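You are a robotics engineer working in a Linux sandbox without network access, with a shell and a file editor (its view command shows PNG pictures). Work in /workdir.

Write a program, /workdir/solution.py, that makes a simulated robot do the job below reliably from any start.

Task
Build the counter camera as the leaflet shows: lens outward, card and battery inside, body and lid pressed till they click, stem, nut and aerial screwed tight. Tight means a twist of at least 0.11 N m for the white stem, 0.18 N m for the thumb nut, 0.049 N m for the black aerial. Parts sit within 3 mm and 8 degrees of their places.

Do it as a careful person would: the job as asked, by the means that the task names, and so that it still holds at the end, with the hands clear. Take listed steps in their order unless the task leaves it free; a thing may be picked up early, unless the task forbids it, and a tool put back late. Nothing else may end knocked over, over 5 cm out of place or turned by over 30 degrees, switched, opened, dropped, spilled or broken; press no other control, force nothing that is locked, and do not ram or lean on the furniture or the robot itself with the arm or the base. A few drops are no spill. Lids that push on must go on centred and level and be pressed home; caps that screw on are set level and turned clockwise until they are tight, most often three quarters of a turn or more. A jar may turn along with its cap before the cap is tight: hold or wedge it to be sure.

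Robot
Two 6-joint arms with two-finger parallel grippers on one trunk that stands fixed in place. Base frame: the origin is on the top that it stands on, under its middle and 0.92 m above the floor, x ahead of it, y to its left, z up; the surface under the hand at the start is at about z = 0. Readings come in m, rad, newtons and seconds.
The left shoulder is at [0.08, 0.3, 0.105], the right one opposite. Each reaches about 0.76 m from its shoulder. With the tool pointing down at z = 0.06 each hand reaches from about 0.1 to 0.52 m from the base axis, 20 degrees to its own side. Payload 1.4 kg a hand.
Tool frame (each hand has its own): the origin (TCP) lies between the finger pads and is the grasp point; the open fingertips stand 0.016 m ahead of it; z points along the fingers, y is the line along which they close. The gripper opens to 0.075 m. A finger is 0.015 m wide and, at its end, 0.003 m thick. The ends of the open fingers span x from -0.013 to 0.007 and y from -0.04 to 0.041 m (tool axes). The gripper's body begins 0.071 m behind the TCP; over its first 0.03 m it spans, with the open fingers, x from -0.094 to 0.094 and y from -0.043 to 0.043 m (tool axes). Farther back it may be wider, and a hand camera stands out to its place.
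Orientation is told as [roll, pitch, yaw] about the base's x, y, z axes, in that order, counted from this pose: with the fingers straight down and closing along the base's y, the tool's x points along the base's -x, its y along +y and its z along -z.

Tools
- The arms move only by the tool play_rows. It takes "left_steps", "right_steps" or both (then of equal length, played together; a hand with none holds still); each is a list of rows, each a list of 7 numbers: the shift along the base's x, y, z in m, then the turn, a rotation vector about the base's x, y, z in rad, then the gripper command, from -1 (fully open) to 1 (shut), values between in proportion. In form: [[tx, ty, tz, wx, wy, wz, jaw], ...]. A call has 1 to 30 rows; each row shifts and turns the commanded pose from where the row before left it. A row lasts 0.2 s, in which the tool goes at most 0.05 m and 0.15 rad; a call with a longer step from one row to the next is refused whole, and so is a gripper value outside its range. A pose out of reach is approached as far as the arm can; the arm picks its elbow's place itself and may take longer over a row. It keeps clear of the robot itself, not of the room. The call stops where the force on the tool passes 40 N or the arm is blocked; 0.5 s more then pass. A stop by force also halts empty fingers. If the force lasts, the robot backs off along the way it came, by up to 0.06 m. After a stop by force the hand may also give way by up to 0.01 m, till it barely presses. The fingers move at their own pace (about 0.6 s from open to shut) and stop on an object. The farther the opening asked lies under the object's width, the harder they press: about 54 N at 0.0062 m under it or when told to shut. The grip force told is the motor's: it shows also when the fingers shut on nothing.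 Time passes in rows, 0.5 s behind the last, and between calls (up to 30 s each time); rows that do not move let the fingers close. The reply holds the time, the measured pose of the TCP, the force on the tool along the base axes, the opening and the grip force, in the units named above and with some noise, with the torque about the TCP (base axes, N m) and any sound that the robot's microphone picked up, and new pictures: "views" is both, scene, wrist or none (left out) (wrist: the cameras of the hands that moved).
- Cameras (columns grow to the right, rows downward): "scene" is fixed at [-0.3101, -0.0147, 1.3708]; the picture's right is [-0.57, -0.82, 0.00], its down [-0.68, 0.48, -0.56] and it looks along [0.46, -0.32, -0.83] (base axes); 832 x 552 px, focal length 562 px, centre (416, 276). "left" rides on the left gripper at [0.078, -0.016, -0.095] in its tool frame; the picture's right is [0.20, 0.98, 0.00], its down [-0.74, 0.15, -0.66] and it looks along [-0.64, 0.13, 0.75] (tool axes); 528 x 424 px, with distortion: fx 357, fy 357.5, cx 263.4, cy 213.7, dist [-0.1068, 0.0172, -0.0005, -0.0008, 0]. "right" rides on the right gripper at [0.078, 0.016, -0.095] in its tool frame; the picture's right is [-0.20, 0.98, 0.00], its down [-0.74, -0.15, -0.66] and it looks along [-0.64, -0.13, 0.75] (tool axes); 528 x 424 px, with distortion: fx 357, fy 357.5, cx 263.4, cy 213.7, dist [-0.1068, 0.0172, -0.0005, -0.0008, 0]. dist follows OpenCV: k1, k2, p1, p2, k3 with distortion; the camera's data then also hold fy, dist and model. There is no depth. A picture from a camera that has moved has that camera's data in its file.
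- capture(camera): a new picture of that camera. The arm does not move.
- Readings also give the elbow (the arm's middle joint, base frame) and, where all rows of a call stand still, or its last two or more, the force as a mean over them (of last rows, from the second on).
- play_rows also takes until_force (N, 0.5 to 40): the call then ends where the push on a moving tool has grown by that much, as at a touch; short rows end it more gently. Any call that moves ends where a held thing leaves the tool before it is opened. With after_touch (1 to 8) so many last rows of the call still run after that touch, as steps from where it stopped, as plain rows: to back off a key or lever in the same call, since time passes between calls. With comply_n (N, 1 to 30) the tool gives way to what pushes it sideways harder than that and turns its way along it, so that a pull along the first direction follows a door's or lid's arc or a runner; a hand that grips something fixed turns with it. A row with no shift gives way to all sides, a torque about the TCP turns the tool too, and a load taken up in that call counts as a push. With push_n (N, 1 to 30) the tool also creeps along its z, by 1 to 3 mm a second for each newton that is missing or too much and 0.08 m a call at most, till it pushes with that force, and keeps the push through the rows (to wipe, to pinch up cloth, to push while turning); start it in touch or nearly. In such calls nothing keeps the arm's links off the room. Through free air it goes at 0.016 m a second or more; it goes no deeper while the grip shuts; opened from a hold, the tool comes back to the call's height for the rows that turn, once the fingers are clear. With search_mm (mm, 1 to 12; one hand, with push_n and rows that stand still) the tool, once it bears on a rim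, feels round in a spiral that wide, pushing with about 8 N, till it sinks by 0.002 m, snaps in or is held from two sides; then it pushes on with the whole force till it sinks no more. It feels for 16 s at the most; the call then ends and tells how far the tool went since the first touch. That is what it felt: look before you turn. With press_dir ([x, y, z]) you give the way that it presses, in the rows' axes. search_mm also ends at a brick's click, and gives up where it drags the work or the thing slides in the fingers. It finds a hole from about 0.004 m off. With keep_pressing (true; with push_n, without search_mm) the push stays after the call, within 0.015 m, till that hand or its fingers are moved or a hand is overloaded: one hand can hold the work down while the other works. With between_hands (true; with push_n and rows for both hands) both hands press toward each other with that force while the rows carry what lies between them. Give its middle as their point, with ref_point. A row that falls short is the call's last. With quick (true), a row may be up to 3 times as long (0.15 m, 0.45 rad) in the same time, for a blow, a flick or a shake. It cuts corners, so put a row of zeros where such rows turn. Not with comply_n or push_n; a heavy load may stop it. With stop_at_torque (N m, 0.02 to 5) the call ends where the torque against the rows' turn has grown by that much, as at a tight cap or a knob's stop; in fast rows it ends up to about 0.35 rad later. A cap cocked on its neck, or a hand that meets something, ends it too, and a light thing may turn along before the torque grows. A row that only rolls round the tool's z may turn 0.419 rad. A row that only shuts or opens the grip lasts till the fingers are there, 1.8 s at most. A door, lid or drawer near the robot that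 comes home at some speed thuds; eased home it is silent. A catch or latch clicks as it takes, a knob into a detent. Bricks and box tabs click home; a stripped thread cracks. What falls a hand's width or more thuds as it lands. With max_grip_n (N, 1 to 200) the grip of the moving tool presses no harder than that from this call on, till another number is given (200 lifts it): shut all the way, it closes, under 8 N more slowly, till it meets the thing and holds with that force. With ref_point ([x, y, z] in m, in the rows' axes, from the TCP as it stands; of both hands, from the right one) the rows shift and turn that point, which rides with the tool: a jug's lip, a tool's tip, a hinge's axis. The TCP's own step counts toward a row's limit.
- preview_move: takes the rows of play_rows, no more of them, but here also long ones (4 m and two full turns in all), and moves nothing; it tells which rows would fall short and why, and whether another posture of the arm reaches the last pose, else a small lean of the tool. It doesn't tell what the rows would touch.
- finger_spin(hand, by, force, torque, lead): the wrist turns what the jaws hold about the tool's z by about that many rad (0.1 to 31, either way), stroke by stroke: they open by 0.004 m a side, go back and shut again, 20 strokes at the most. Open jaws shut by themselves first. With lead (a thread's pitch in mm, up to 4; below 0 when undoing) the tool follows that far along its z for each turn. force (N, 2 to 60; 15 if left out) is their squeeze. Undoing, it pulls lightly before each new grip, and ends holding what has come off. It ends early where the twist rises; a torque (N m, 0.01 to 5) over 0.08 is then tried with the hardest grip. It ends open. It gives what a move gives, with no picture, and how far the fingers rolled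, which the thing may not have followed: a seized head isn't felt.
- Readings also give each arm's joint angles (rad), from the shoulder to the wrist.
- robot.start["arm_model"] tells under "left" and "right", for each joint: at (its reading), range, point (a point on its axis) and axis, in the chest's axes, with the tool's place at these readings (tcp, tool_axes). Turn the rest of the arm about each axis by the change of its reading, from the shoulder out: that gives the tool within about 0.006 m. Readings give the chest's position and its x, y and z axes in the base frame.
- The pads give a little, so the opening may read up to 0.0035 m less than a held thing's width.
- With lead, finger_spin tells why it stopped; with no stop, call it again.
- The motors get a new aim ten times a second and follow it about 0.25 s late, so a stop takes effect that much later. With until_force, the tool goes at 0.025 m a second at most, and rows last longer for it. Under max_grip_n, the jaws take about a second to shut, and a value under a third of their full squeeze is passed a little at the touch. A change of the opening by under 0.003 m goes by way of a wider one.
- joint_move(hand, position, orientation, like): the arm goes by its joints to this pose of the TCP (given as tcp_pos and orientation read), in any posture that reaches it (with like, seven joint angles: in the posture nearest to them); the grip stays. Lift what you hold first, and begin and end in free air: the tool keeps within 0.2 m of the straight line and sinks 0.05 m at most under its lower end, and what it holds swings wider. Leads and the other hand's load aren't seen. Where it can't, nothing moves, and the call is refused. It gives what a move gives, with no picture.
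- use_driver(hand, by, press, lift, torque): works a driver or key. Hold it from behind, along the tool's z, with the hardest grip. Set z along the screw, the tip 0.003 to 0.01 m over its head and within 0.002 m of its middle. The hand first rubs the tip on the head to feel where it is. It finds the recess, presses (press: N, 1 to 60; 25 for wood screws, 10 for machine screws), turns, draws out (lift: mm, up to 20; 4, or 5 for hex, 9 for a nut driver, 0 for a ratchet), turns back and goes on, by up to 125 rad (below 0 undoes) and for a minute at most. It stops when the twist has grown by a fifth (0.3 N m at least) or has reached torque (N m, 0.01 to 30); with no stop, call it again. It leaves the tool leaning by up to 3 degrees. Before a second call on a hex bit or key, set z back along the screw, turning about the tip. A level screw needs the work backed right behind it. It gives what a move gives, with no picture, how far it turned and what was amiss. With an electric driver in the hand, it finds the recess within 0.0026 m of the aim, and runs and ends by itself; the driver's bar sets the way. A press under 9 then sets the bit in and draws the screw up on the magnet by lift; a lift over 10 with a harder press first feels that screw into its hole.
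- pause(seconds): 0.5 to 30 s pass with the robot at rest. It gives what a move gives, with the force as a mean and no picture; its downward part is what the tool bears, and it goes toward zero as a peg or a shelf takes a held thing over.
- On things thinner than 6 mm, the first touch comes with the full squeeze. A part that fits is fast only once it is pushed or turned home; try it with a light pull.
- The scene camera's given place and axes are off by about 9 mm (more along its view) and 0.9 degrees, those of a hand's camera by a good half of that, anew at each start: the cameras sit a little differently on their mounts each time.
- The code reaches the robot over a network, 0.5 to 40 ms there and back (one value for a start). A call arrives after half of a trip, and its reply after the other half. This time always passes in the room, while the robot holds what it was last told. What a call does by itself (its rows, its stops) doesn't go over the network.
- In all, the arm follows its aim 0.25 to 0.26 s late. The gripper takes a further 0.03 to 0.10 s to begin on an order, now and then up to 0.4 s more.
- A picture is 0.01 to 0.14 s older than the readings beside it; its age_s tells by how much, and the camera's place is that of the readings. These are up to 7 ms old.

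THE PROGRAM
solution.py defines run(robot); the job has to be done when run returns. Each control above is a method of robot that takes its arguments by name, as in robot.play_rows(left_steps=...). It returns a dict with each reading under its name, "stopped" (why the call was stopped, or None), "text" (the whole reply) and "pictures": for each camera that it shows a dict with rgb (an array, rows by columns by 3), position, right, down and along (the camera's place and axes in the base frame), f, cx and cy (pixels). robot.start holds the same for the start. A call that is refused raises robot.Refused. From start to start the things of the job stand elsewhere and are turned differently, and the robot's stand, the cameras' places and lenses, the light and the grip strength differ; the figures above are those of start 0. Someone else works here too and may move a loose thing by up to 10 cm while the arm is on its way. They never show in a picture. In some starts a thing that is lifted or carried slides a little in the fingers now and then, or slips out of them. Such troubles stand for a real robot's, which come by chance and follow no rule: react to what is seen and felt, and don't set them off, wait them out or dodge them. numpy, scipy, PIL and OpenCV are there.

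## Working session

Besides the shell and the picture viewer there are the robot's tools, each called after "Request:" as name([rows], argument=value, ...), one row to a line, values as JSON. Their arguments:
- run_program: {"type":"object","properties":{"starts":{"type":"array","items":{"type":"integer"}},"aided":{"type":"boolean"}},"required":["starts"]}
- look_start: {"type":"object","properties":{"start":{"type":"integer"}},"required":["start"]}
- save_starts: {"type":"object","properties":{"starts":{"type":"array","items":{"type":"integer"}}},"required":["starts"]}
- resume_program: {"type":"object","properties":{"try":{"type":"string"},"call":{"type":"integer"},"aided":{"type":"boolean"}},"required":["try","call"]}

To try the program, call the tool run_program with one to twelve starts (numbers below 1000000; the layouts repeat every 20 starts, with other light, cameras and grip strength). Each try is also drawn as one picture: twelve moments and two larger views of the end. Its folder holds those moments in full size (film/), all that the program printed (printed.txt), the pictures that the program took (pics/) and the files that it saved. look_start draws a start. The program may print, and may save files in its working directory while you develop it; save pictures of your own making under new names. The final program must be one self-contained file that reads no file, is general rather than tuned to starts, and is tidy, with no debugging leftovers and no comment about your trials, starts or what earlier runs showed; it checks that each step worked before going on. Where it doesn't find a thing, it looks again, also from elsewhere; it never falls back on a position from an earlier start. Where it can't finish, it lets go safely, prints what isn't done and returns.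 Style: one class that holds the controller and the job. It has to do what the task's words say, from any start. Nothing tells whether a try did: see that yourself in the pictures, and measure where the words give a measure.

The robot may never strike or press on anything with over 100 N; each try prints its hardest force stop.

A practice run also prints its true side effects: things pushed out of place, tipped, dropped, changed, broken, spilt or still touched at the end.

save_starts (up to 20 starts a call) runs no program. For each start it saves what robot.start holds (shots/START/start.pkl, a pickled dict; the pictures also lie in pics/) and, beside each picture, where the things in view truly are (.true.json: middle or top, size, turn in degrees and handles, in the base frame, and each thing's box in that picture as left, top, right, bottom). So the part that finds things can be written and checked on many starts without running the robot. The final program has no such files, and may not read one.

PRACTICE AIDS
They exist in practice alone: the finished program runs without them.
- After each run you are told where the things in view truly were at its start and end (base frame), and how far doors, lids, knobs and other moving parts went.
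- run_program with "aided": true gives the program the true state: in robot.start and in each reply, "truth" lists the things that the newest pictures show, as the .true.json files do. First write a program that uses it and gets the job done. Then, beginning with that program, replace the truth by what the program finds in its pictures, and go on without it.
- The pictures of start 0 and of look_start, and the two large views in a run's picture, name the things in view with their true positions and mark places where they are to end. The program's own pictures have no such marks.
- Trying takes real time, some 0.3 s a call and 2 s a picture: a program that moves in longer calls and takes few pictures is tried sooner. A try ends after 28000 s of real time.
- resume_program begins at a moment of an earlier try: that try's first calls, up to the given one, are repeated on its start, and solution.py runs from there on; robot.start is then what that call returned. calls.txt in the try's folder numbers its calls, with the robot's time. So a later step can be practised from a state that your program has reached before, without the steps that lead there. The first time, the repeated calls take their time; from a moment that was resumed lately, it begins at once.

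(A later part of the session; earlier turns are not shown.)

```bash
cd /workdir; cat vis.py models.py
```

```text
import numpy as np,cv2
from types import SimpleNamespace as NS
from kin import *
inv=np.linalg.inv
X_,Y_,Z_=np.eye(3)
def unit(v): return v/np.maximum(np.linalg.norm(v,axis=-1,keepdims=True),1e-12)
def apply(T,p): return p@T[:3,:3].T+T[:3,3]
def spread(a,b,n): return a+(b-a)*((np.arange(n)+.5)/n)[:,None]
def box(x,y,z,soft=0.,hollow=False,n=None):
    lo,hi=np.array([x,y,z]).T/1e3;soft/=1e3;rows=[]
    sg=-1 if hollow else 1
    for k in range(3):
        i,j=(k+1)%3,(k+2)%3
        cnt=n or int(np.clip(round((hi[k]-lo[k])/.003),2,24))
        for si in(-1,1):
            for sj in(-1,1):
                n1,n2=np.eye(3)[i]*si,np.eye(3)[j]*sj
                c=(lo+hi)/2+(n1+n2)*((hi-lo)/2-soft)
                h=np.eye(3)[k]*max((hi[k]-lo[k])/2-soft-.0005,0)
                if hollow:
                    if k==2 or n1[2]+n2[2]<0:continue
                    n1,n2=[v if v[2] else -v for v in(n1,n2)]
                rows+=[np.r_[p,np.eye(3)[k],n1,n2,soft,0] for p in spread(c-h,c+h,cnt)]
    return NS(kind='box',lo=lo,hi=hi,hollow=hollow,edges=np.array(rows),frame=np.eye(4))
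def rod(r,z,at=(0,0),soft=0.,hollow=False,top=None,frame=None,rims=(0,1),n=None):
    r0,r1=r/1e3,(top or r)/1e3;z0,z1=np.array(z)/1e3;soft/=1e3;rows=[]
    F=pose(None,[at[0]/1e3,at[1]/1e3,0]) if frame is None else frame
    cnt=n or int(np.clip(round(r*2.2),12,90))
    a=(np.arange(cnt)+.5)*2*np.pi/cnt;rad=np.c_[np.cos(a),np.sin(a),0*a]
    for e in ((1,) if hollow else rims):
        rr,zz,s=((r0,z0+soft,-1),(r1,z1-soft,1))[e]
        rows+=[np.r_[d*(rr-soft)+Z_*zz,-d[1],d[0],0,Z_*s,-d if hollow else d,soft,0] for d in rad]
    if not hollow:
        m=n or int(np.clip(round((z1-z0)/.003),2,24))
        for zz,rr in spread(np.array([z0+soft+.0003,r0]),np.array([z1-soft-.0003,r1]),m):
            rows+=[np.r_[Z_*zz,Z_,np.zeros(6),rr,s] for s in(-1,1)]
    E=np.array(rows);E[:,:3]=apply(F,E[:,:3])
    for k in(3,6,9):E[:,k:k+3]=E[:,k:k+3]@F[:3,:3].T
    return NS(kind='rod',r=min(r0,r1),lo=np.array([-r0,-r0,z0]),hi=np.array([r0,r0,z1]),hollow=hollow,edges=E,frame=F)
def shape(*solids):
    return NS(solids=solids,edges=np.vstack([s.edges for s in solids]),owner=np.concatenate([[i]*len(s.edges) for i,s in enumerate(solids)]))
def crossing(s,eye,pts,grow=0.):
    Fi=inv(s.frame);p=apply(Fi,pts);d=apply(Fi,eye)-p;d=np.where(np.abs(d)<1e-9,1e-9,d)
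    a,b=(s.lo-grow-p)/d,(s.hi+grow-p)/d
    t0,t1=np.minimum(a,b).max(1),np.maximum(a,b).min(1)
    if s.kind=='rod':
        A=(d[:,:2]**2).sum(1);B=(p[:,:2]*d[:,:2]).sum(1);C=(p[:,:2]**2).sum(1)-(s.r+grow)**2
        D=B*B-A*C;q=np.sqrt(np.maximum(D,0))
        t0=np.maximum(t0,(-B-q)/A);t1=np.where(D>0,np.minimum(t1,(-B+q)/A),-1)
    return np.maximum(t0,0),np.minimum(t1,1)
def hidden(sh,eye,pts,owner=None,grow=-.0003):
    out=np.zeros(len(pts),bool);holes=[crossing(s,eye,pts,.0006) for s in sh.solids if s.hollow]
    for i,s in enumerate(sh.solids):
        if s.hollow:continue
        t0,t1=crossing(s,eye,pts,grow);hit=t1>t0
        for h0,h1 in holes:hit&=~((h0<=t0+1e-9)&(h1>=t1))
        if owner is not None:hit&=owner!=i
        out|=hit
    return out
def edgepoints(E,eye):
    c,t,n1,n2,r,side=E[:,:3],E[:,3:6],E[:,6:9],E[:,9:12],E[:,12],E[:,13]
    v=eye-c;across=unit(np.cross(t,v));f1,f2=(n1*unit(v)).sum(1),(n2*unit(v)).sum(1)
    rim=(side!=0)|(np.minimum(f1,f2)<.06)
    across*=np.where(side!=0,side,np.sign((across*(n1+n2)).sum(1)+1e-12))[:,None]
    toward=np.cross(across,t);toward*=np.sign((toward*v).sum(1))[:,None]
    s=(r/np.maximum((toward*v).sum(1),r+1e-6))[:,None]
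    p=c+r[:,None]*np.where(rim[:,None],across*np.sqrt(1-s*s)+toward*s,unit(n1+n2))
    return p,t,across,rim,(side!=0)|(np.maximum(f1,f2)>.06)
def project(pic,X):
    x,y=X[...,0]/X[...,2],X[...,1]/X[...,2];k1,k2,p1,p2,k3=pic.dist
    r=np.minimum(x*x+y*y,1.8);g=1+r*(k1+r*(k2+r*k3))
    return np.stack([pic.cx+pic.f*(x*g+2*p1*x*y+p2*(r+2*x*x)),pic.cy+pic.fy*(y*g+p1*(r+2*y*y)+2*p2*x*y)],-1)
def pixel_jac(pic,X):
    return np.stack([(project(pic,X+1e-5*d)-project(pic,X-1e-5*d))/2e-5 for d in np.eye(3)],-1)
def rays(pic,uv):
    K=np.array([[pic.f,0,pic.cx],[0,pic.fy,pic.cy],[0,0,1]])
    p=cv2.undistortPoints(np.asarray(uv,float).reshape(-1,1,2),K,np.asarray(pic.dist,float))[:,0]
    return np.c_[p,np.ones(len(p))]
def sample(img,uv):
    s=uv.shape[:-1];u=uv.reshape(s[0],-1,2).astype(np.float32)
    return cv2.remap(img,u[...,0],u[...,1],cv2.INTER_LINEAR,borderMode=cv2.BORDER_REPLICATE).reshape(*s,-1)
def mkpic(p):
    M=np.array([p['right'],p['down'],p['along']]).T
    img=cv2.GaussianBlur(np.sqrt(p['rgb'].astype(np.float32)+8)*16,(0,0),.7)
    return NS(rgb=p['rgb'],img=img,f=p['f'],fy=p.get('fy',p['f']),cx=p['cx'],cy=p['cy'],dist=np.array(p.get('dist',np.zeros(5))),T=pose(Rot.from_matrix(M).as_matrix(),p['position']))
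def strength(pic,uv,n,reach,step=.5):
    s=np.arange(-reach-.5,reach+.51,step);t=n[:,::-1]*[1,-1]
    P=uv[:,None,None]+s[None,:,None,None]*n[:,None,None]+np.array([-1.5,0,1.5])[None,None,:,None]*t[:,None,None]
    v=sample(pic.img,P).mean(2);k=int(round(1/step))
    return s[k//2:len(s)-k+k//2]+(k%2)*step/2,np.linalg.norm(v[:,k:]-v[:,:-k],axis=2)
def match(pic,uv,n,sigma,floor=2.5):
    reach=float(np.ceil(np.clip(3*np.max(sigma),2.5,14)));s,g=strength(pic,uv,n,reach)
    m=g[:,1:-1];peak=(m>=g[:,:-2])&(m>g[:,2:])&(m>floor)
    val=np.where(peak,np.minimum(m,25)**.7*np.exp(-.5*(s[1:-1]/np.reshape(np.maximum(sigma,1.2),(-1,1)))**2),0)
    k=val.argmax(1)+1;i=np.arange(len(k));a,b,c=g[i,k-1],g[i,k],g[i,k+1]
    return s[k]+.25*(a-c)/np.minimum(a-2*b+c,-1e-6),np.where(val.max(1)>0,b,0)
from vis import *
P0=dict(f_h=15,f_soft=1.5,f_r=62,f_hr=15,f_hz=23,f_sr=4,f_sz=34,
 s_r=11,s_h=77,s_sr=3,s_top=101,s_soft=.8,
 a_r=7,a_z1=42,a_z2=52,a_r2=5,a_r3=4.5,a_top=88,
 n_r=15,n_h=15,n_hole=3.5,
 m_by=44,m_br=13,m_bh=14,m_hole=3.5,m_nw=11,m_nh=6,m_cx=24.5,m_cy0=-57,m_cy1=-2,m_ch=12,m_wall=3,
 b_x=28,b_y0=-30,b_y1=38,b_z0=8,b_z1=58,b_soft=1.,c_x=25,c_y0=-27,c_y1=17,c_z=63,g_y=28,g_r=3,g_z=72,
 y_x=19,y_y0=-22,y_y1=0,k_x=14,k_y0=7,k_y1=12,p_x=21,p_y0=-20,p_y1=28,l_z=33,l_r=19,l_t=3,l_r2=9,l_t2=8,
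 d_x=28,d_y=25,d_h=23,d_soft=.5,t_x=17,t_y=9,t_h=57,t_soft=1.,r_x=12,r_y=1,r_h=32,
 o_x=60,o_y=120,o_h=8,o_soft=.8,q_x=26,q_y=50,q_h=20,q_soft=.8,q_px=18,q_py0=15,q_py1=35,
 o_r1=25,o_r2=-55,o_r3=-80,o_rx0=-55,o_rx1=0,o_rw=3,o_rh=20,o_rh1=16)
def build(P):
    p=NS(**P);pm=lambda v:(-v,v);S={}
    S['foot']=shape(rod(p.f_r,(0,p.f_h),soft=p.f_soft,n=80),rod(p.f_hr,(p.f_h,p.f_hz),n=32),rod(p.f_sr,(p.f_hz,p.f_sz),rims=(1,),soft=1,n=8))
    S['stem']=shape(rod(p.s_r,(0,p.s_h),soft=p.s_soft,n=24),rod(p.s_sr,(p.s_h,p.s_top),soft=.5,n=8))
    S['aerial']=shape(rod(p.a_r,(0,p.a_z1),rims=(0,),n=14),rod(p.a_r,(p.a_z1,p.a_z2),top=p.a_r2,rims=(),n=4),rod(p.a_r2,(p.a_z2,p.a_top),top=p.a_r3,rims=(1,),soft=1,n=12))
    S['nut']=shape(rod(p.n_r,(0,p.n_h),n=30),rod(p.n_hole,(-1,p.n_h),hollow=True,n=12))
    S['arm']=shape(rod(p.m_br,(0,p.m_bh),(0,p.m_by),n=28),rod(p.m_hole,(-1,p.m_bh),(0,p.m_by),hollow=True,n=12),box(pm(p.m_nw),(p.m_cy1,p.m_by-7),(0,p.m_nh),n=8),
        box(pm(p.m_cx),(p.m_cy0,p.m_cy1),(0,p.m_ch),n=12))
    F=lambda:pose(rot([np.pi/2,0,0]),[0,p.b_y0/1e3,p.l_z/1e3])
    S['body']=shape(box(pm(p.b_x),(p.b_y0,p.b_y1),(p.b_z0,p.b_z1),p.b_soft,n=14),box(pm(p.c_x),(p.c_y0,p.c_y1),(p.b_z1,p.c_z),n=12),rod(p.g_r,(p.b_z1,p.g_z),(0,p.g_y),soft=1,n=8),
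        box(pm(p.y_x),(p.y_y0,p.y_y1),(20,p.c_z),hollow=True,n=8),box(pm(p.k_x),(p.k_y0,p.k_y1),(40,p.c_z),hollow=True,n=6),box(pm(p.p_x),(p.p_y0,p.p_y1),(0,p.b_z0),n=8),
        rod(p.l_r,(0,p.l_t),frame=F(),n=32),rod(p.l_r2,(p.l_t,p.l_t2),frame=F(),n=18))
    S['lid']=shape(box(pm(p.d_x),pm(p.d_y),(0,p.d_h),p.d_soft,n=12))
    S['battery']=shape(box(pm(p.t_x),pm(p.t_y),(0,p.t_h),p.t_soft,n=10))
    S['card']=shape(box(pm(p.r_x),pm(p.r_y),(0,p.r_h),n=8))
    S['board']=shape(box(pm(p.o_x),pm(p.o_y),(0,p.o_h),p.o_soft,n=24),*[box((p.o_rx0,p.o_rx1),(y-p.o_rw,y+p.o_rw),(p.o_h,h),n=6) for y,h in((p.o_r1,p.o_rh1),(p.o_r2,p.o_rh),(p.o_r3,p.o_rh))])
    S['block']=shape(box(pm(p.q_x),pm(p.q_y),(0,p.q_h),p.q_soft,n=14),box(pm(p.q_px),(p.q_py0,p.q_py1),(5,p.q_h),hollow=True,n=6))
    return S
NAMES={'round black foot':'foot','grey arm':'arm','red memory card':'card','orange battery':'battery','white stem':'stem','thumb nut':'nut','white camera body':'body','grey lid':'lid','black aerial':'aerial','blue parts board':'board','blue parts block':'block'}
def truepose(t):
    return pose(rot([0,0,np.radians(t['yaw'])]),[t['centre'][0],t['centre'][1],t['foot_top_z'][0]])
def fingermask(h,w):
    m=np.zeros((424,528),np.uint8);u=w/.075
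    a=np.array([[270,150],[290,150],[292,424],[80,424],[95,350],[160,310],[250,205]])*(1-u)+np.array([[160,132],[184,134],[140,424],[-150,424],[-120,330],[-20,280],[120,180]])*u
    b=np.array([[265,150],[290,150],[310,210],[385,305],[410,424],[265,424]])*(1-u)+np.array([[350,185],[388,168],[425,235],[520,335],[560,424],[335,424]])*u
    for p in(a,b,np.array([[0,400*u+345*(1-u)],[270*u+90*(1-u),365*u+345*(1-u)],[528,368],[528,424],[0,424]])):cv2.fillPoly(m,[p.astype(np.int32)],1)
    m=cv2.dilate(m,np.ones((25,25),np.uint8))
    return m if h=='left' else m[:,::-1]
```

View /workdir/start0/pics/000_scene.png

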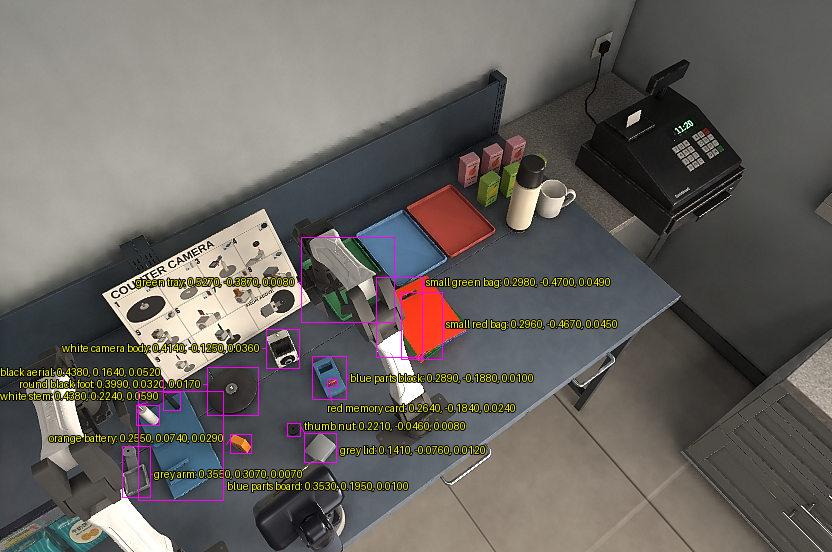

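```bash
cd /workdir; cat ba.py ba2.py kc.py show.py common.py mont.py zoom.py mock.py solution.py; ls v runs runs/005_start0 | head -120
```

```text
import pickle,sys
from models import *
def loadrun(d):
    L=pickle.load(open(f'runs/{d}/log.pkl','rb'));st=L[0][2];arms={h:Arm(st,h) for h in('left','right')};obj={};V=[];prev={}
    for n,k,r in L:
        for t in r.get('truth',[]):
            if t['name'] in NAMES and t['tilt']==0:obj[NAMES[t['name']]]=truepose(t)
        for h in('left','right'):
            if h+'_tcp_pos' not in r:continue
            T=pose(Rof(r[h+'_orientation']),r[h+'_tcp_pos']);q=arms[h].ik(T,np.array(r[h+'_joint angles'])[J])[0]
            if h in r['pictures'] and n!='start':
                p=mkpic(r['pictures'][h]);p.hand=h;p.q=q;p.tool=T;p.w=r[h+'_width'];p.mask=fingermask(h,p.w);p.dq=q-prev[h];p.C=p.T.copy();V.append(p)
            prev[h]=q
    return NS(arms=arms,obj=obj,V=V,start=st,name=d)
def visible(S,obj,pic,C,only=None):
    out=[];Ci=inv(C)
    for k,T in obj.items():
        if only and k not in only:continue
        eye=apply(inv(T),C[:3,3]);p,t,ac,rim,ok=edgepoints(S[k].edges,eye)
        X=apply(Ci@T,p);ok&=(X[:,2]>.03)&(np.abs(X[:,:2]).max(1)<X[:,2]);
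        if not ok.any():continue
        X[~ok]=[0,0,1];uv=project(pic,X);ok&=(uv>4).all(1)&(uv<[523,419]).all(1)
        u=np.clip(uv,0,[527,423]).astype(int);ok&=pic.mask[u[:,1],u[:,0]]==0
        i=np.nonzero(ok)[0]
        if not len(i):continue
        i=i[~hidden(S[k],eye,p[i],S[k].owner[i])];W=apply(T,p[i])
        keep=np.ones(len(i),bool)
        for k2,T2 in obj.items():
            if k2!=k and len(i):keep&=~hidden(S[k2],apply(inv(T2),C[:3,3]),apply(inv(T2),W))
        i=i[keep];W=W[keep]
        if not len(i):continue
        Jp=pixel_jac(pic,X[i]);R=(Ci@T)[:3,:3];tt=np.einsum('nij,nj->ni',Jp,t[i]@R.T);n=unit(tt[:,::-1]*[1,-1])
        n*=np.sign((n*np.einsum('nij,nj->ni',Jp,ac[i]@R.T)).sum(1))[:,None]
        out.append(NS(k=k,i=i,W=W,uv=uv[i],n=n,g=np.einsum('ni,nij->nj',n,Jp)@Ci[:3,:3],rim=rim[i],eye=eye))
    return out
def cat(o,a):return np.concatenate([getattr(v,a) for v in o])
def nudge(T,d,c): R=rot(d[3:]);return pose(R,c-R@c+d[:3])@T
def coarse(S,obj,pic,C,span=48,rolls=(-.08,-.04,0,.04,.08)):
    gx=cv2.Sobel(pic.img,cv2.CV_32F,1,0)/8;gy=cv2.Sobel(pic.img,cv2.CV_32F,0,1)/8;G=[]
    for a in np.arange(8)*np.pi/8:
        g=np.linalg.norm(gx*np.cos(a)+gy*np.sin(a),axis=2);h=np.linalg.norm(-gx*np.sin(a)+gy*np.cos(a),axis=2)
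        g=np.clip(g-h,0,6).astype(np.float32)*(pic.mask==0);G.append(np.pad(cv2.GaussianBlur(cv2.dilate(g,np.ones((3,3))),(0,0),2),span))
    best=(-1,C)
    for r in rolls:
        C1=C@pose(rot([0,0,r]));o=visible(S,obj,pic,C1)
        if not o:continue
        uv=cat(o,'uv').round().astype(int);n=cat(o,'n');b=np.round(np.arctan2(n[:,1],n[:,0])/(np.pi/8)).astype(int)%8
        acc=sum(G[k][v:v+2*span+1,u:u+2*span+1] for (u,v),k in zip(uv,b))/len(b)
        y,x=np.unravel_index(acc.argmax(),acc.shape)
        if acc.max()>best[0]:
            c=uv.mean(0);a,b=unit(rays(pic,[c,c+[x-span,y-span]]));best=(acc.max(),C1@pose(rot(np.cross(b,a))))
    return best[1]
def fitcam(S,obj,pic,C,sigmas=(4,3,2,1.5,1,1)):
    C0=C
    for sg in sigmas:
        o=visible(S,obj,pic,C)
        if not o or len(cat(o,'n'))<30:return C,0,0,None
        d,st=match(pic,cat(o,'uv'),cat(o,'n'),sg);g=cat(o,'g');A=-np.c_[g,np.cross(cat(o,'W')-C[:3,3],g)];x=np.zeros(6)
        for _ in range(4):
            r=d-A@x;w=(st>0)/(1+(r/(.7*sg))**2)/sg**2;H=A.T@(A*w[:,None]);x=np.linalg.solve(H+np.diag([1/.004**2]*3+[1/.02**2]*3),A.T@(w*d))
        C=nudge(C,x,C[:3,3])
    return C,np.mean((np.abs(r)<1)&(st>0)),len(r),H
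def overlay(S,obj,pic,C,box,sc,gain=1.5):
    from zoom import zoom
    z=zoom(pic.rgb,box,sc,gain,0,True)
    for o in visible(S,obj,pic,C):
        for (u,v),rim in zip((o.uv-np.maximum(box[:2],0)+.5)*sc,o.rim):cv2.circle(z,(int(u*8-4),int(v*8-4)),9,(0,255,0) if rim else (255,0,255),-1,cv2.LINE_AA,3)
    return z
if __name__=='__main__':
    S=build(P0);R=[]
    for s in(0,8,9,12,16,23):
        r=loadrun(f'005_start{s}')
        for p in r.V:
            p.C,p.ok,p.n,p.H=fitcam(S,r.obj,p,coarse(S,r.obj,p,p.T))
        print(s,' '.join('%d'%(p.ok*100) for p in r.V),flush=True)
        pickle.dump([(p.C,p.ok,p.n,p.H) for p in r.V],open(f'fit_{s}.pkl','wb'))
from show import *
import json,os
def step(P,R,sg,free,sub=1):
    S=build(P);keys=free;dS={}
    for j,k in enumerate(keys):
        S2=build({**P,k:P[k]+.05})
        for o in S:
            if not np.array_equal(S2[o].edges,S[o].edges):dS.setdefault(o,[]).append((j,S2[o].edges))
    idx={};n=len(keys)
    for r in R:
        for k in r.obj:idx[r.name,k]=n;n+=3
    H=np.zeros((n,n));b=np.zeros(n);back=[];res={}
    for r in R:
        for p in r.V[::sub]:
            if p.ok<.45:continue
            o=visible(S,r.obj,p,p.C)
            if not o:continue
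            d,st=match(p,cat(o,'uv'),cat(o,'n'),sg);g=cat(o,'g');A=-np.c_[g,np.cross(cat(o,'W')-p.C[:3,3],g)];B=np.zeros((len(d),n));a=0;w=(st>0)/(1+(d/(.6*sg))**2)**2/.7**2
            for v in o:
                T=r.obj[v.k];sl=slice(a,a+len(v.i));a+=len(v.i);p0=edgepoints(S[v.k].edges[v.i],v.eye)[0]
                for j,E in dS.get(v.k,[]):B[sl,j]=(((edgepoints(E[v.i],v.eye)[0]-p0)@T[:3,:3].T)*v.g).sum(1)/.05
                i=idx[r.name,v.k];B[sl,i:i+2]=v.g[:,:2];B[sl,i+2]=np.cross(v.W-T[:3,3],v.g)[:,2]
                w[sl]*=np.where(v.rim,1,.4)*min(1,.22/np.linalg.norm(v.eye))**2
                res.setdefault(v.k,[]).append(np.where(st[sl]>0,d[sl],9))
            Hc=A.T@(A*w[:,None])+np.diag([1/.003**2]*3+[1/.01**2]*3);Hx=A.T@(B*w[:,None]);bc=A.T@(w*d);Hi=inv(Hc)
            H+=B.T@(B*w[:,None])-Hx.T@Hi@Hx;b+=B.T@(w*d)-Hx.T@Hi@bc;back.append((p,Hi,Hx,bc));p.H=Hc;p.ok=np.mean((np.abs(d)<1)&(st>0)) if sg<1.6 else p.ok
    H*=.1;b*=.1
    for j in range(len(keys)):H[j,j]+=1/1.5**2
    for r in R:
        for k,T in r.obj.items():
            i=idx[r.name,k];T0=r.true[k];e=np.r_[T0[:2,3]-T[:2,3],rvec(T0[:3,:3]@T[:3,:3].T)[2]];W=1/np.array([.0004,.0004,.006])**2
            H[i:i+3,i:i+3]+=np.diag(W);b[i:i+3]+=W*e
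    x=np.linalg.solve(H,b)
    for j,k in enumerate(keys):P[k]+=x[j]
    for r in R:
        for k,T in r.obj.items():
            i=idx[r.name,k];r.obj[k]=nudge(T,np.r_[x[i:i+2],0,0,0,x[i+2]],T[:3,3])
    for p,Hi,Hx,bc in back:p.C=nudge(p.C,Hi@(bc-Hx@x),p.C[:3,3])
    print(sg,{k:'%.2f'%np.mean(np.abs(np.concatenate(v))<.7) for k,v in res.items()},flush=True)
def savestate(P,R):pickle.dump((P,{r.name:(r.obj,[(p.C,p.ok,p.n,p.H) for p in r.V]) for r in R}),open('state.pkl','wb'))
def loadstate(ss):
    P,D=pickle.load(open('state.pkl','rb'));R=[]
    for s in ss:
        r=loadrun(f'005_start{s}');r.true=dict(r.obj);r.obj,F=D[r.name]
        for p,f in zip(r.V,F):p.C,p.ok,p.n,p.H=f
        R.append(r)
    return {**P0,**P},R
if __name__=='__main__':
    P=dict(P0);P.update(f_r=60,f_hr=14,f_h=14,f_hz=21,o_rh=13,o_rh1=13,b_z1=60,c_z=65,c_y1=14,g_z=72,g_y=27,m_ch=13)
    R=loadall([0,8,23])
    for r in R:r.true=dict(r.obj)
    free=[k for k in P if k not in('o_h',)]
    for sg in(4,4,3,3,2,2,1.5,1.5):step(P,R,sg,free)
    savestate(P,R);print({k:round(float(v),1) for k,v in P.items()})
from ba2 import *
from scipy.optimize import least_squares
np.set_printoptions(linewidth=220,suppress=True,precision=1)
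def torque(a,q):
    T,P,A=a.fk(q,True)
    M=[(1,1.5,(P[1]+P[2])/2),(2,1.0,(P[2]+P[3])/2),(3,.47,(P[3]+P[4])/2),(4,.4,P[5]),(5,.7,apply(T,np.array([0,0,-.1])))]
    return np.array([sum(-9.81*m*np.cross(A[j],c-P[j])[2] for l,m,c in M if l>=j) for j in range(6)])
def feats(a,p,model):
    t=torque(a,p.q);F=[np.eye(6)]
    if 'g' in model:F.append(np.diag(t)[:,1:5])
    if 's' in model:F.append(np.diag(np.tanh(t/.05))[:,3:5])
    if 'd' in model:F.append(np.diag(np.tanh(p.dq/.02)))
    if 'k' in model:F.append(np.diag(p.q-a.at))
    return np.hstack(F)
def predict(a,p,F,x,geo=False):
    E=inv(p.tool)@p.T;C=a.fk(p.q+F@x[6:6+F.shape[1]])@inv(a.fk(p.q))@p.tool@E@pose(rot(x[3:6]),x[:3])
    if geo:C=nudge(C,x[-6:],np.array([.06,.3 if p.hand=='left' else -.3,0.05]))
    return C
def calib(r,h,model,V=None):
    a=r.arms[h];V=V or [p for p in r.V if p.hand==h and p.ok>.62 and p.H is not None];F=[feats(a,p,model) for p in V];n=6+F[0].shape[1]+6*('b' in model)
    W=[np.linalg.cholesky(inv(4*inv(p.H)+np.diag([.0004**2]*3+[.002**2]*3))).T for p in V]
    def err(x):
        out=[]
        for p,f in zip(V,F):
            C=predict(a,p,f,x,'b' in model);out.append(np.r_[p.C[:3,3]-C[:3,3],rvec(p.C[:3,:3]@C[:3,:3].T)])
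        return np.array(out)
    f=lambda x:np.r_[np.concatenate([w@e for w,e in zip(W,err(x))]),x/.05]
    x=least_squares(f,np.zeros(n),loss='soft_l1',f_scale=1.5,max_nfev=12,x_scale=.01).x
    return x,err(x),V
if __name__=='__main__':
    P,R=loadstate([0,8,23])
    for r in R:
        for h in('left','right'):
            for model in('','g','gs','gsd','gsdk','gsdb'):
                x,e,V=calib(r,h,model);print(r.name[4:],h,'%-5s'%model,len(V),np.median(np.abs(e),0)*1480,x*1000 if model in('g','gsd','gsdk','gsdb') else '')
from ba import *; from mont import montage
def loadall(ss):
    R=[]
    for s in ss:
        r=loadrun(f'005_start{s}')
        for p,f in zip(r.V,pickle.load(open(f'fit_{s}.pkl','rb'))):p.C,p.ok,p.n,p.H=f
        R.append(r)
    return R
def gallery(S,R,k,n=6,size=450,dots=True,seed=0):
    c=[]
    for r in R:
        for p in r.V:
            if k in r.obj and p.ok>.5:
                o=visible(S,r.obj,p,p.C,[k])
                if o and len(o[0].i)>.3*len(S[k].edges):c.append((np.linalg.norm(o[0].eye),r,p,o[0].uv))
    c.sort(key=lambda a:a[0]);ims=[]
    for d,r,p,uv in c[seed:seed+n]:
        m=(uv.min(0)+uv.max(0))/2;h=np.ptp(uv,axis=0).max()/2+8;b=[int(v) for v in(*(m-h),*(m+h))]
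        ims.append(overlay(S if dots else S,r.obj if dots else {},p,p.C,b,size/(2*h),1.8 if k in('nut','foot','aerial') else 1.2)[::-1,::-1][:size,:size])
    return ims
import json,pickle,numpy as np,cv2
def load(s): return pickle.load(open(f'/workdir/shots/{s}/start.pkl','rb'))
def truth(s):
    T={}
    for c in ['scene','left','right']:
        for t in json.load(open(f'/workdir/shots/{s}/pics/000_{c}.true.json'))['things']:
            T.setdefault(t['name'],t)
    return T
def proj(p,X):
    X=np.asarray(X,float)-p['position']
    x=X@np.asarray(p['right']);y=X@np.asarray(p['down']);z=X@np.asarray(p['along'])
    x=x/z;y=y/z
    if 'dist' in p:
        k1,k2,p1,p2,k3=p['dist'];r=x*x+y*y;g=1+k1*r+k2*r*r+k3*r**3
        x,y=x*g+2*p1*x*y+p2*(r+2*x*x),y*g+p1*(r+2*y*y)+2*p2*x*y
    return np.stack([p['cx']+p['f']*x,p['cy']+p.get('fy',p['f'])*y],-1)
def ortho(p,z=0.0,x0=-0.05,x1=0.65,y0=-0.45,y1=0.55,res=0.001):
    xs=np.arange(x1,x0,-res);ys=np.arange(y1,y0,-res)
    G=np.stack(np.broadcast_arrays(xs[:,None],ys[None,:],z),-1)
    uv=proj(p,G).astype(np.float32)
    return cv2.remap(p['rgb'],uv[...,0],uv[...,1],cv2.INTER_CUBIC)
import sys,cv2,numpy as np
def montage(ims,out,cols=3,labels=None):
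    h=max(i.shape[0] for i in ims);w=max(i.shape[1] for i in ims);rows=-(-len(ims)//cols)
    M=np.zeros((rows*h,cols*w,3),np.uint8)
    for k,i in enumerate(ims):
        y,x=k//cols*h,k%cols*w;M[y:y+i.shape[0],x:x+i.shape[1]]=i
        if labels: cv2.putText(M,str(labels[k]),(x+4,y+16),0,0.55,(0,255,255),1,cv2.LINE_AA)
    cv2.imwrite(out,M)
if __name__=='__main__':
    out,cols,sc,flip=sys.argv[1],int(sys.argv[2]),float(sys.argv[3]),int(sys.argv[4]);fs=sys.argv[5:]
    ims=[cv2.resize(cv2.imread(f),None,fx=sc,fy=sc,interpolation=cv2.INTER_CUBIC if sc>1 else cv2.INTER_AREA) for f in fs]
    if flip: ims=[i[::-1,::-1] for i in ims]
    montage(ims,out,cols,[f.split('/')[-1][:-4] for f in fs])
import cv2,numpy as np
def zoom(img,box,sc,gain=1.0,grid=20,rgb=False):
    x0,y0,x1,y1=box;c=img[max(y0,0):y1,max(x0,0):x1];x0=max(x0,0);y0=max(y0,0)
    if rgb:c=c[...,::-1]
    c=np.clip(255*(c/255.*gain)**(1 if gain<=1 else 0.9),0,255).astype(np.uint8)
    z=cv2.resize(c,None,fx=sc,fy=sc,interpolation=cv2.INTER_CUBIC)
    if grid:
        for x in range(-(-x0//grid)*grid,x1,grid):
            X=int((x-x0+.5)*sc);cv2.line(z,(X,0),(X,8),(0,255,255));cv2.putText(z,str(x),(X+2,20),0,.4,(0,255,255))
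        for y in range(-(-y0//grid)*grid,y1,grid):
            Y=int((y-y0+.5)*sc);cv2.line(z,(0,Y),(8,Y),(0,255,255));cv2.putText(z,str(y),(10,Y+4),0,.4,(0,255,255))
    return z
import sys,importlib
from common import *; from kin import *
class Mock:
    class Refused(Exception):pass
    def __init__(s,n=0):
        s.start=load(n);s.st=dict(s.start);s.a={h:Arm(s.start,h) for h in('left','right')}
    def play_rows(s,**k):
        for h in('left','right'):
            if h+'_steps' in k:
                T=pose(Rof(s.st[h+'_orientation']),s.st[h+'_tcp_pos']);q=np.array(s.st[h+'_joint angles'])[J];lo=9
                for r in k[h+'_steps']:
                    T=pose(rot(r[3:6])@T[:3,:3],T[:3,3]+r[:3]);q,ok=s.a[h].ik(T,q);lo=min(lo,T[2,3])
                    assert ok and s.a[h].margin(q).min()>0,q
                s.st=dict(s.st);s.st[h+'_tcp_pos']=T[:3,3];s.st[h+'_orientation']=Rot.from_matrix(T[:3,:3]@R0).as_euler('xyz');s.st[h+'_joint angles']=np.insert(q,2,0)
                print('   mock',h,len(k[h+'_steps']),T[:3,3].round(3),'lowest %.3f'%lo,q.round(2))
        return s.st
    def __getattr__(s,n): return lambda **k: s.st
if __name__=='__main__':
    import solution,dev;dev.X.save=lambda s:0;solution.run(Mock(int(sys.argv[1]) if len(sys.argv)>1 else 0))
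import sys; sys.path.insert(0,'/workdir')
from dev import *
D=np.radians
HP=np.array([[0,.042,.016],[0,-.042,.016],[.05,.07,-.07],[-.05,.07,-.07],[.05,-.07,-.07],[-.05,-.07,-.07],[.095,0,-.09],[0,0,-.18]])
def safe(T):
    P=HP@T[:3,:3].T+T[:3,3]
    zmin=np.where((P[:,1]>0.1)&(P[:,0]>0.3),0.135,0.095)
    return (P[:,2]>zmin).all() and (P[:,0]<0.47+0.5*P[:,2]).all() and (np.hypot(P[:,0],P[:,1])>0.13).all()
def run(robot):
    x=X(robot)
    tr={t['name']:t['centre'] for t in robot.start.get('truth',[])} or {'round black foot':[.3,0,0],'a':[.3,.2,0],'b':[.3,-.2,0]}
    tr={k:v for k,v in tr.items() if 'bag' not in k and 'tray' not in k}
    rng=np.random.default_rng(int(tr['round black foot'][0]*1e3))
    try:
        for h,sg in(('left',1),('right',-1)):
            x.go(h,pose(Rof([0,-0.5,0.4*sg]),[0.3,0.4*sg,0.24]))
        for h,sg in(('left',1),('right',-1)):
            a=x.arm[h];n=0;home=x.q(h)
            names=[k for k,v in tr.items() if v[1]*sg>-0.2]
            while n<45:
                name=names[n%len(names)] if rng.random()<0.97 else names[rng.integers(len(names))]
                P=np.array(tr[name]);az=np.arctan2(P[1]-.3*sg,P[0]-.06)
                T=x.viewpose(h,P,rng.uniform(.17,.33),D(rng.uniform(30,85)),az+D(rng.uniform(-120,120)),px=(rng.uniform(200,330),rng.uniform(80,150)),roll=D(rng.uniform(-25,25)))
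                if not safe(T):continue
                q,ok=a.ik(T,a.at,it=25)
                if not ok or a.margin(q).min()<0.06 or T[1,3]*sg<-0.16:continue
                q0=x.q(h)
                if not all(safe(a.fk(q0+(q-q0)*u)) for u in np.linspace(0.15,1,8)):continue
                x.jaw[h]=-1 if n%5 else float(rng.uniform(-.5,1))
                x.joints(h,q,still=2,views='wrist');n+=1;say('look',name)
            q0=x.q(h);up=q0.copy();up[1:5]=home[1:5];up[1]-=0.1;up[2]-=0.1
            x.line(h,pose(x.cmd[h][:3,:3],x.cmd[h][:3,3]));x.joints(h,up);x.joints(h,home)
    finally:
        x.save()
runs:
002_start0
003_start0
004_start0
004_start1
004_start8
005_start0
005_start12
005_start16
005_start23
005_start8
005_start9

runs/005_start0:
calls.txt
film
film.png
log.pkl
log.txt
pics
printed.txt
solution.py

v:
a.png
b.png
c.png
ortho0.png
ortho1.png
ortho2.png
ortho3.png
s0crop.png
scenes0.png
scenes1.png
scenes2.png
scenes3.png
scenes4.png
```

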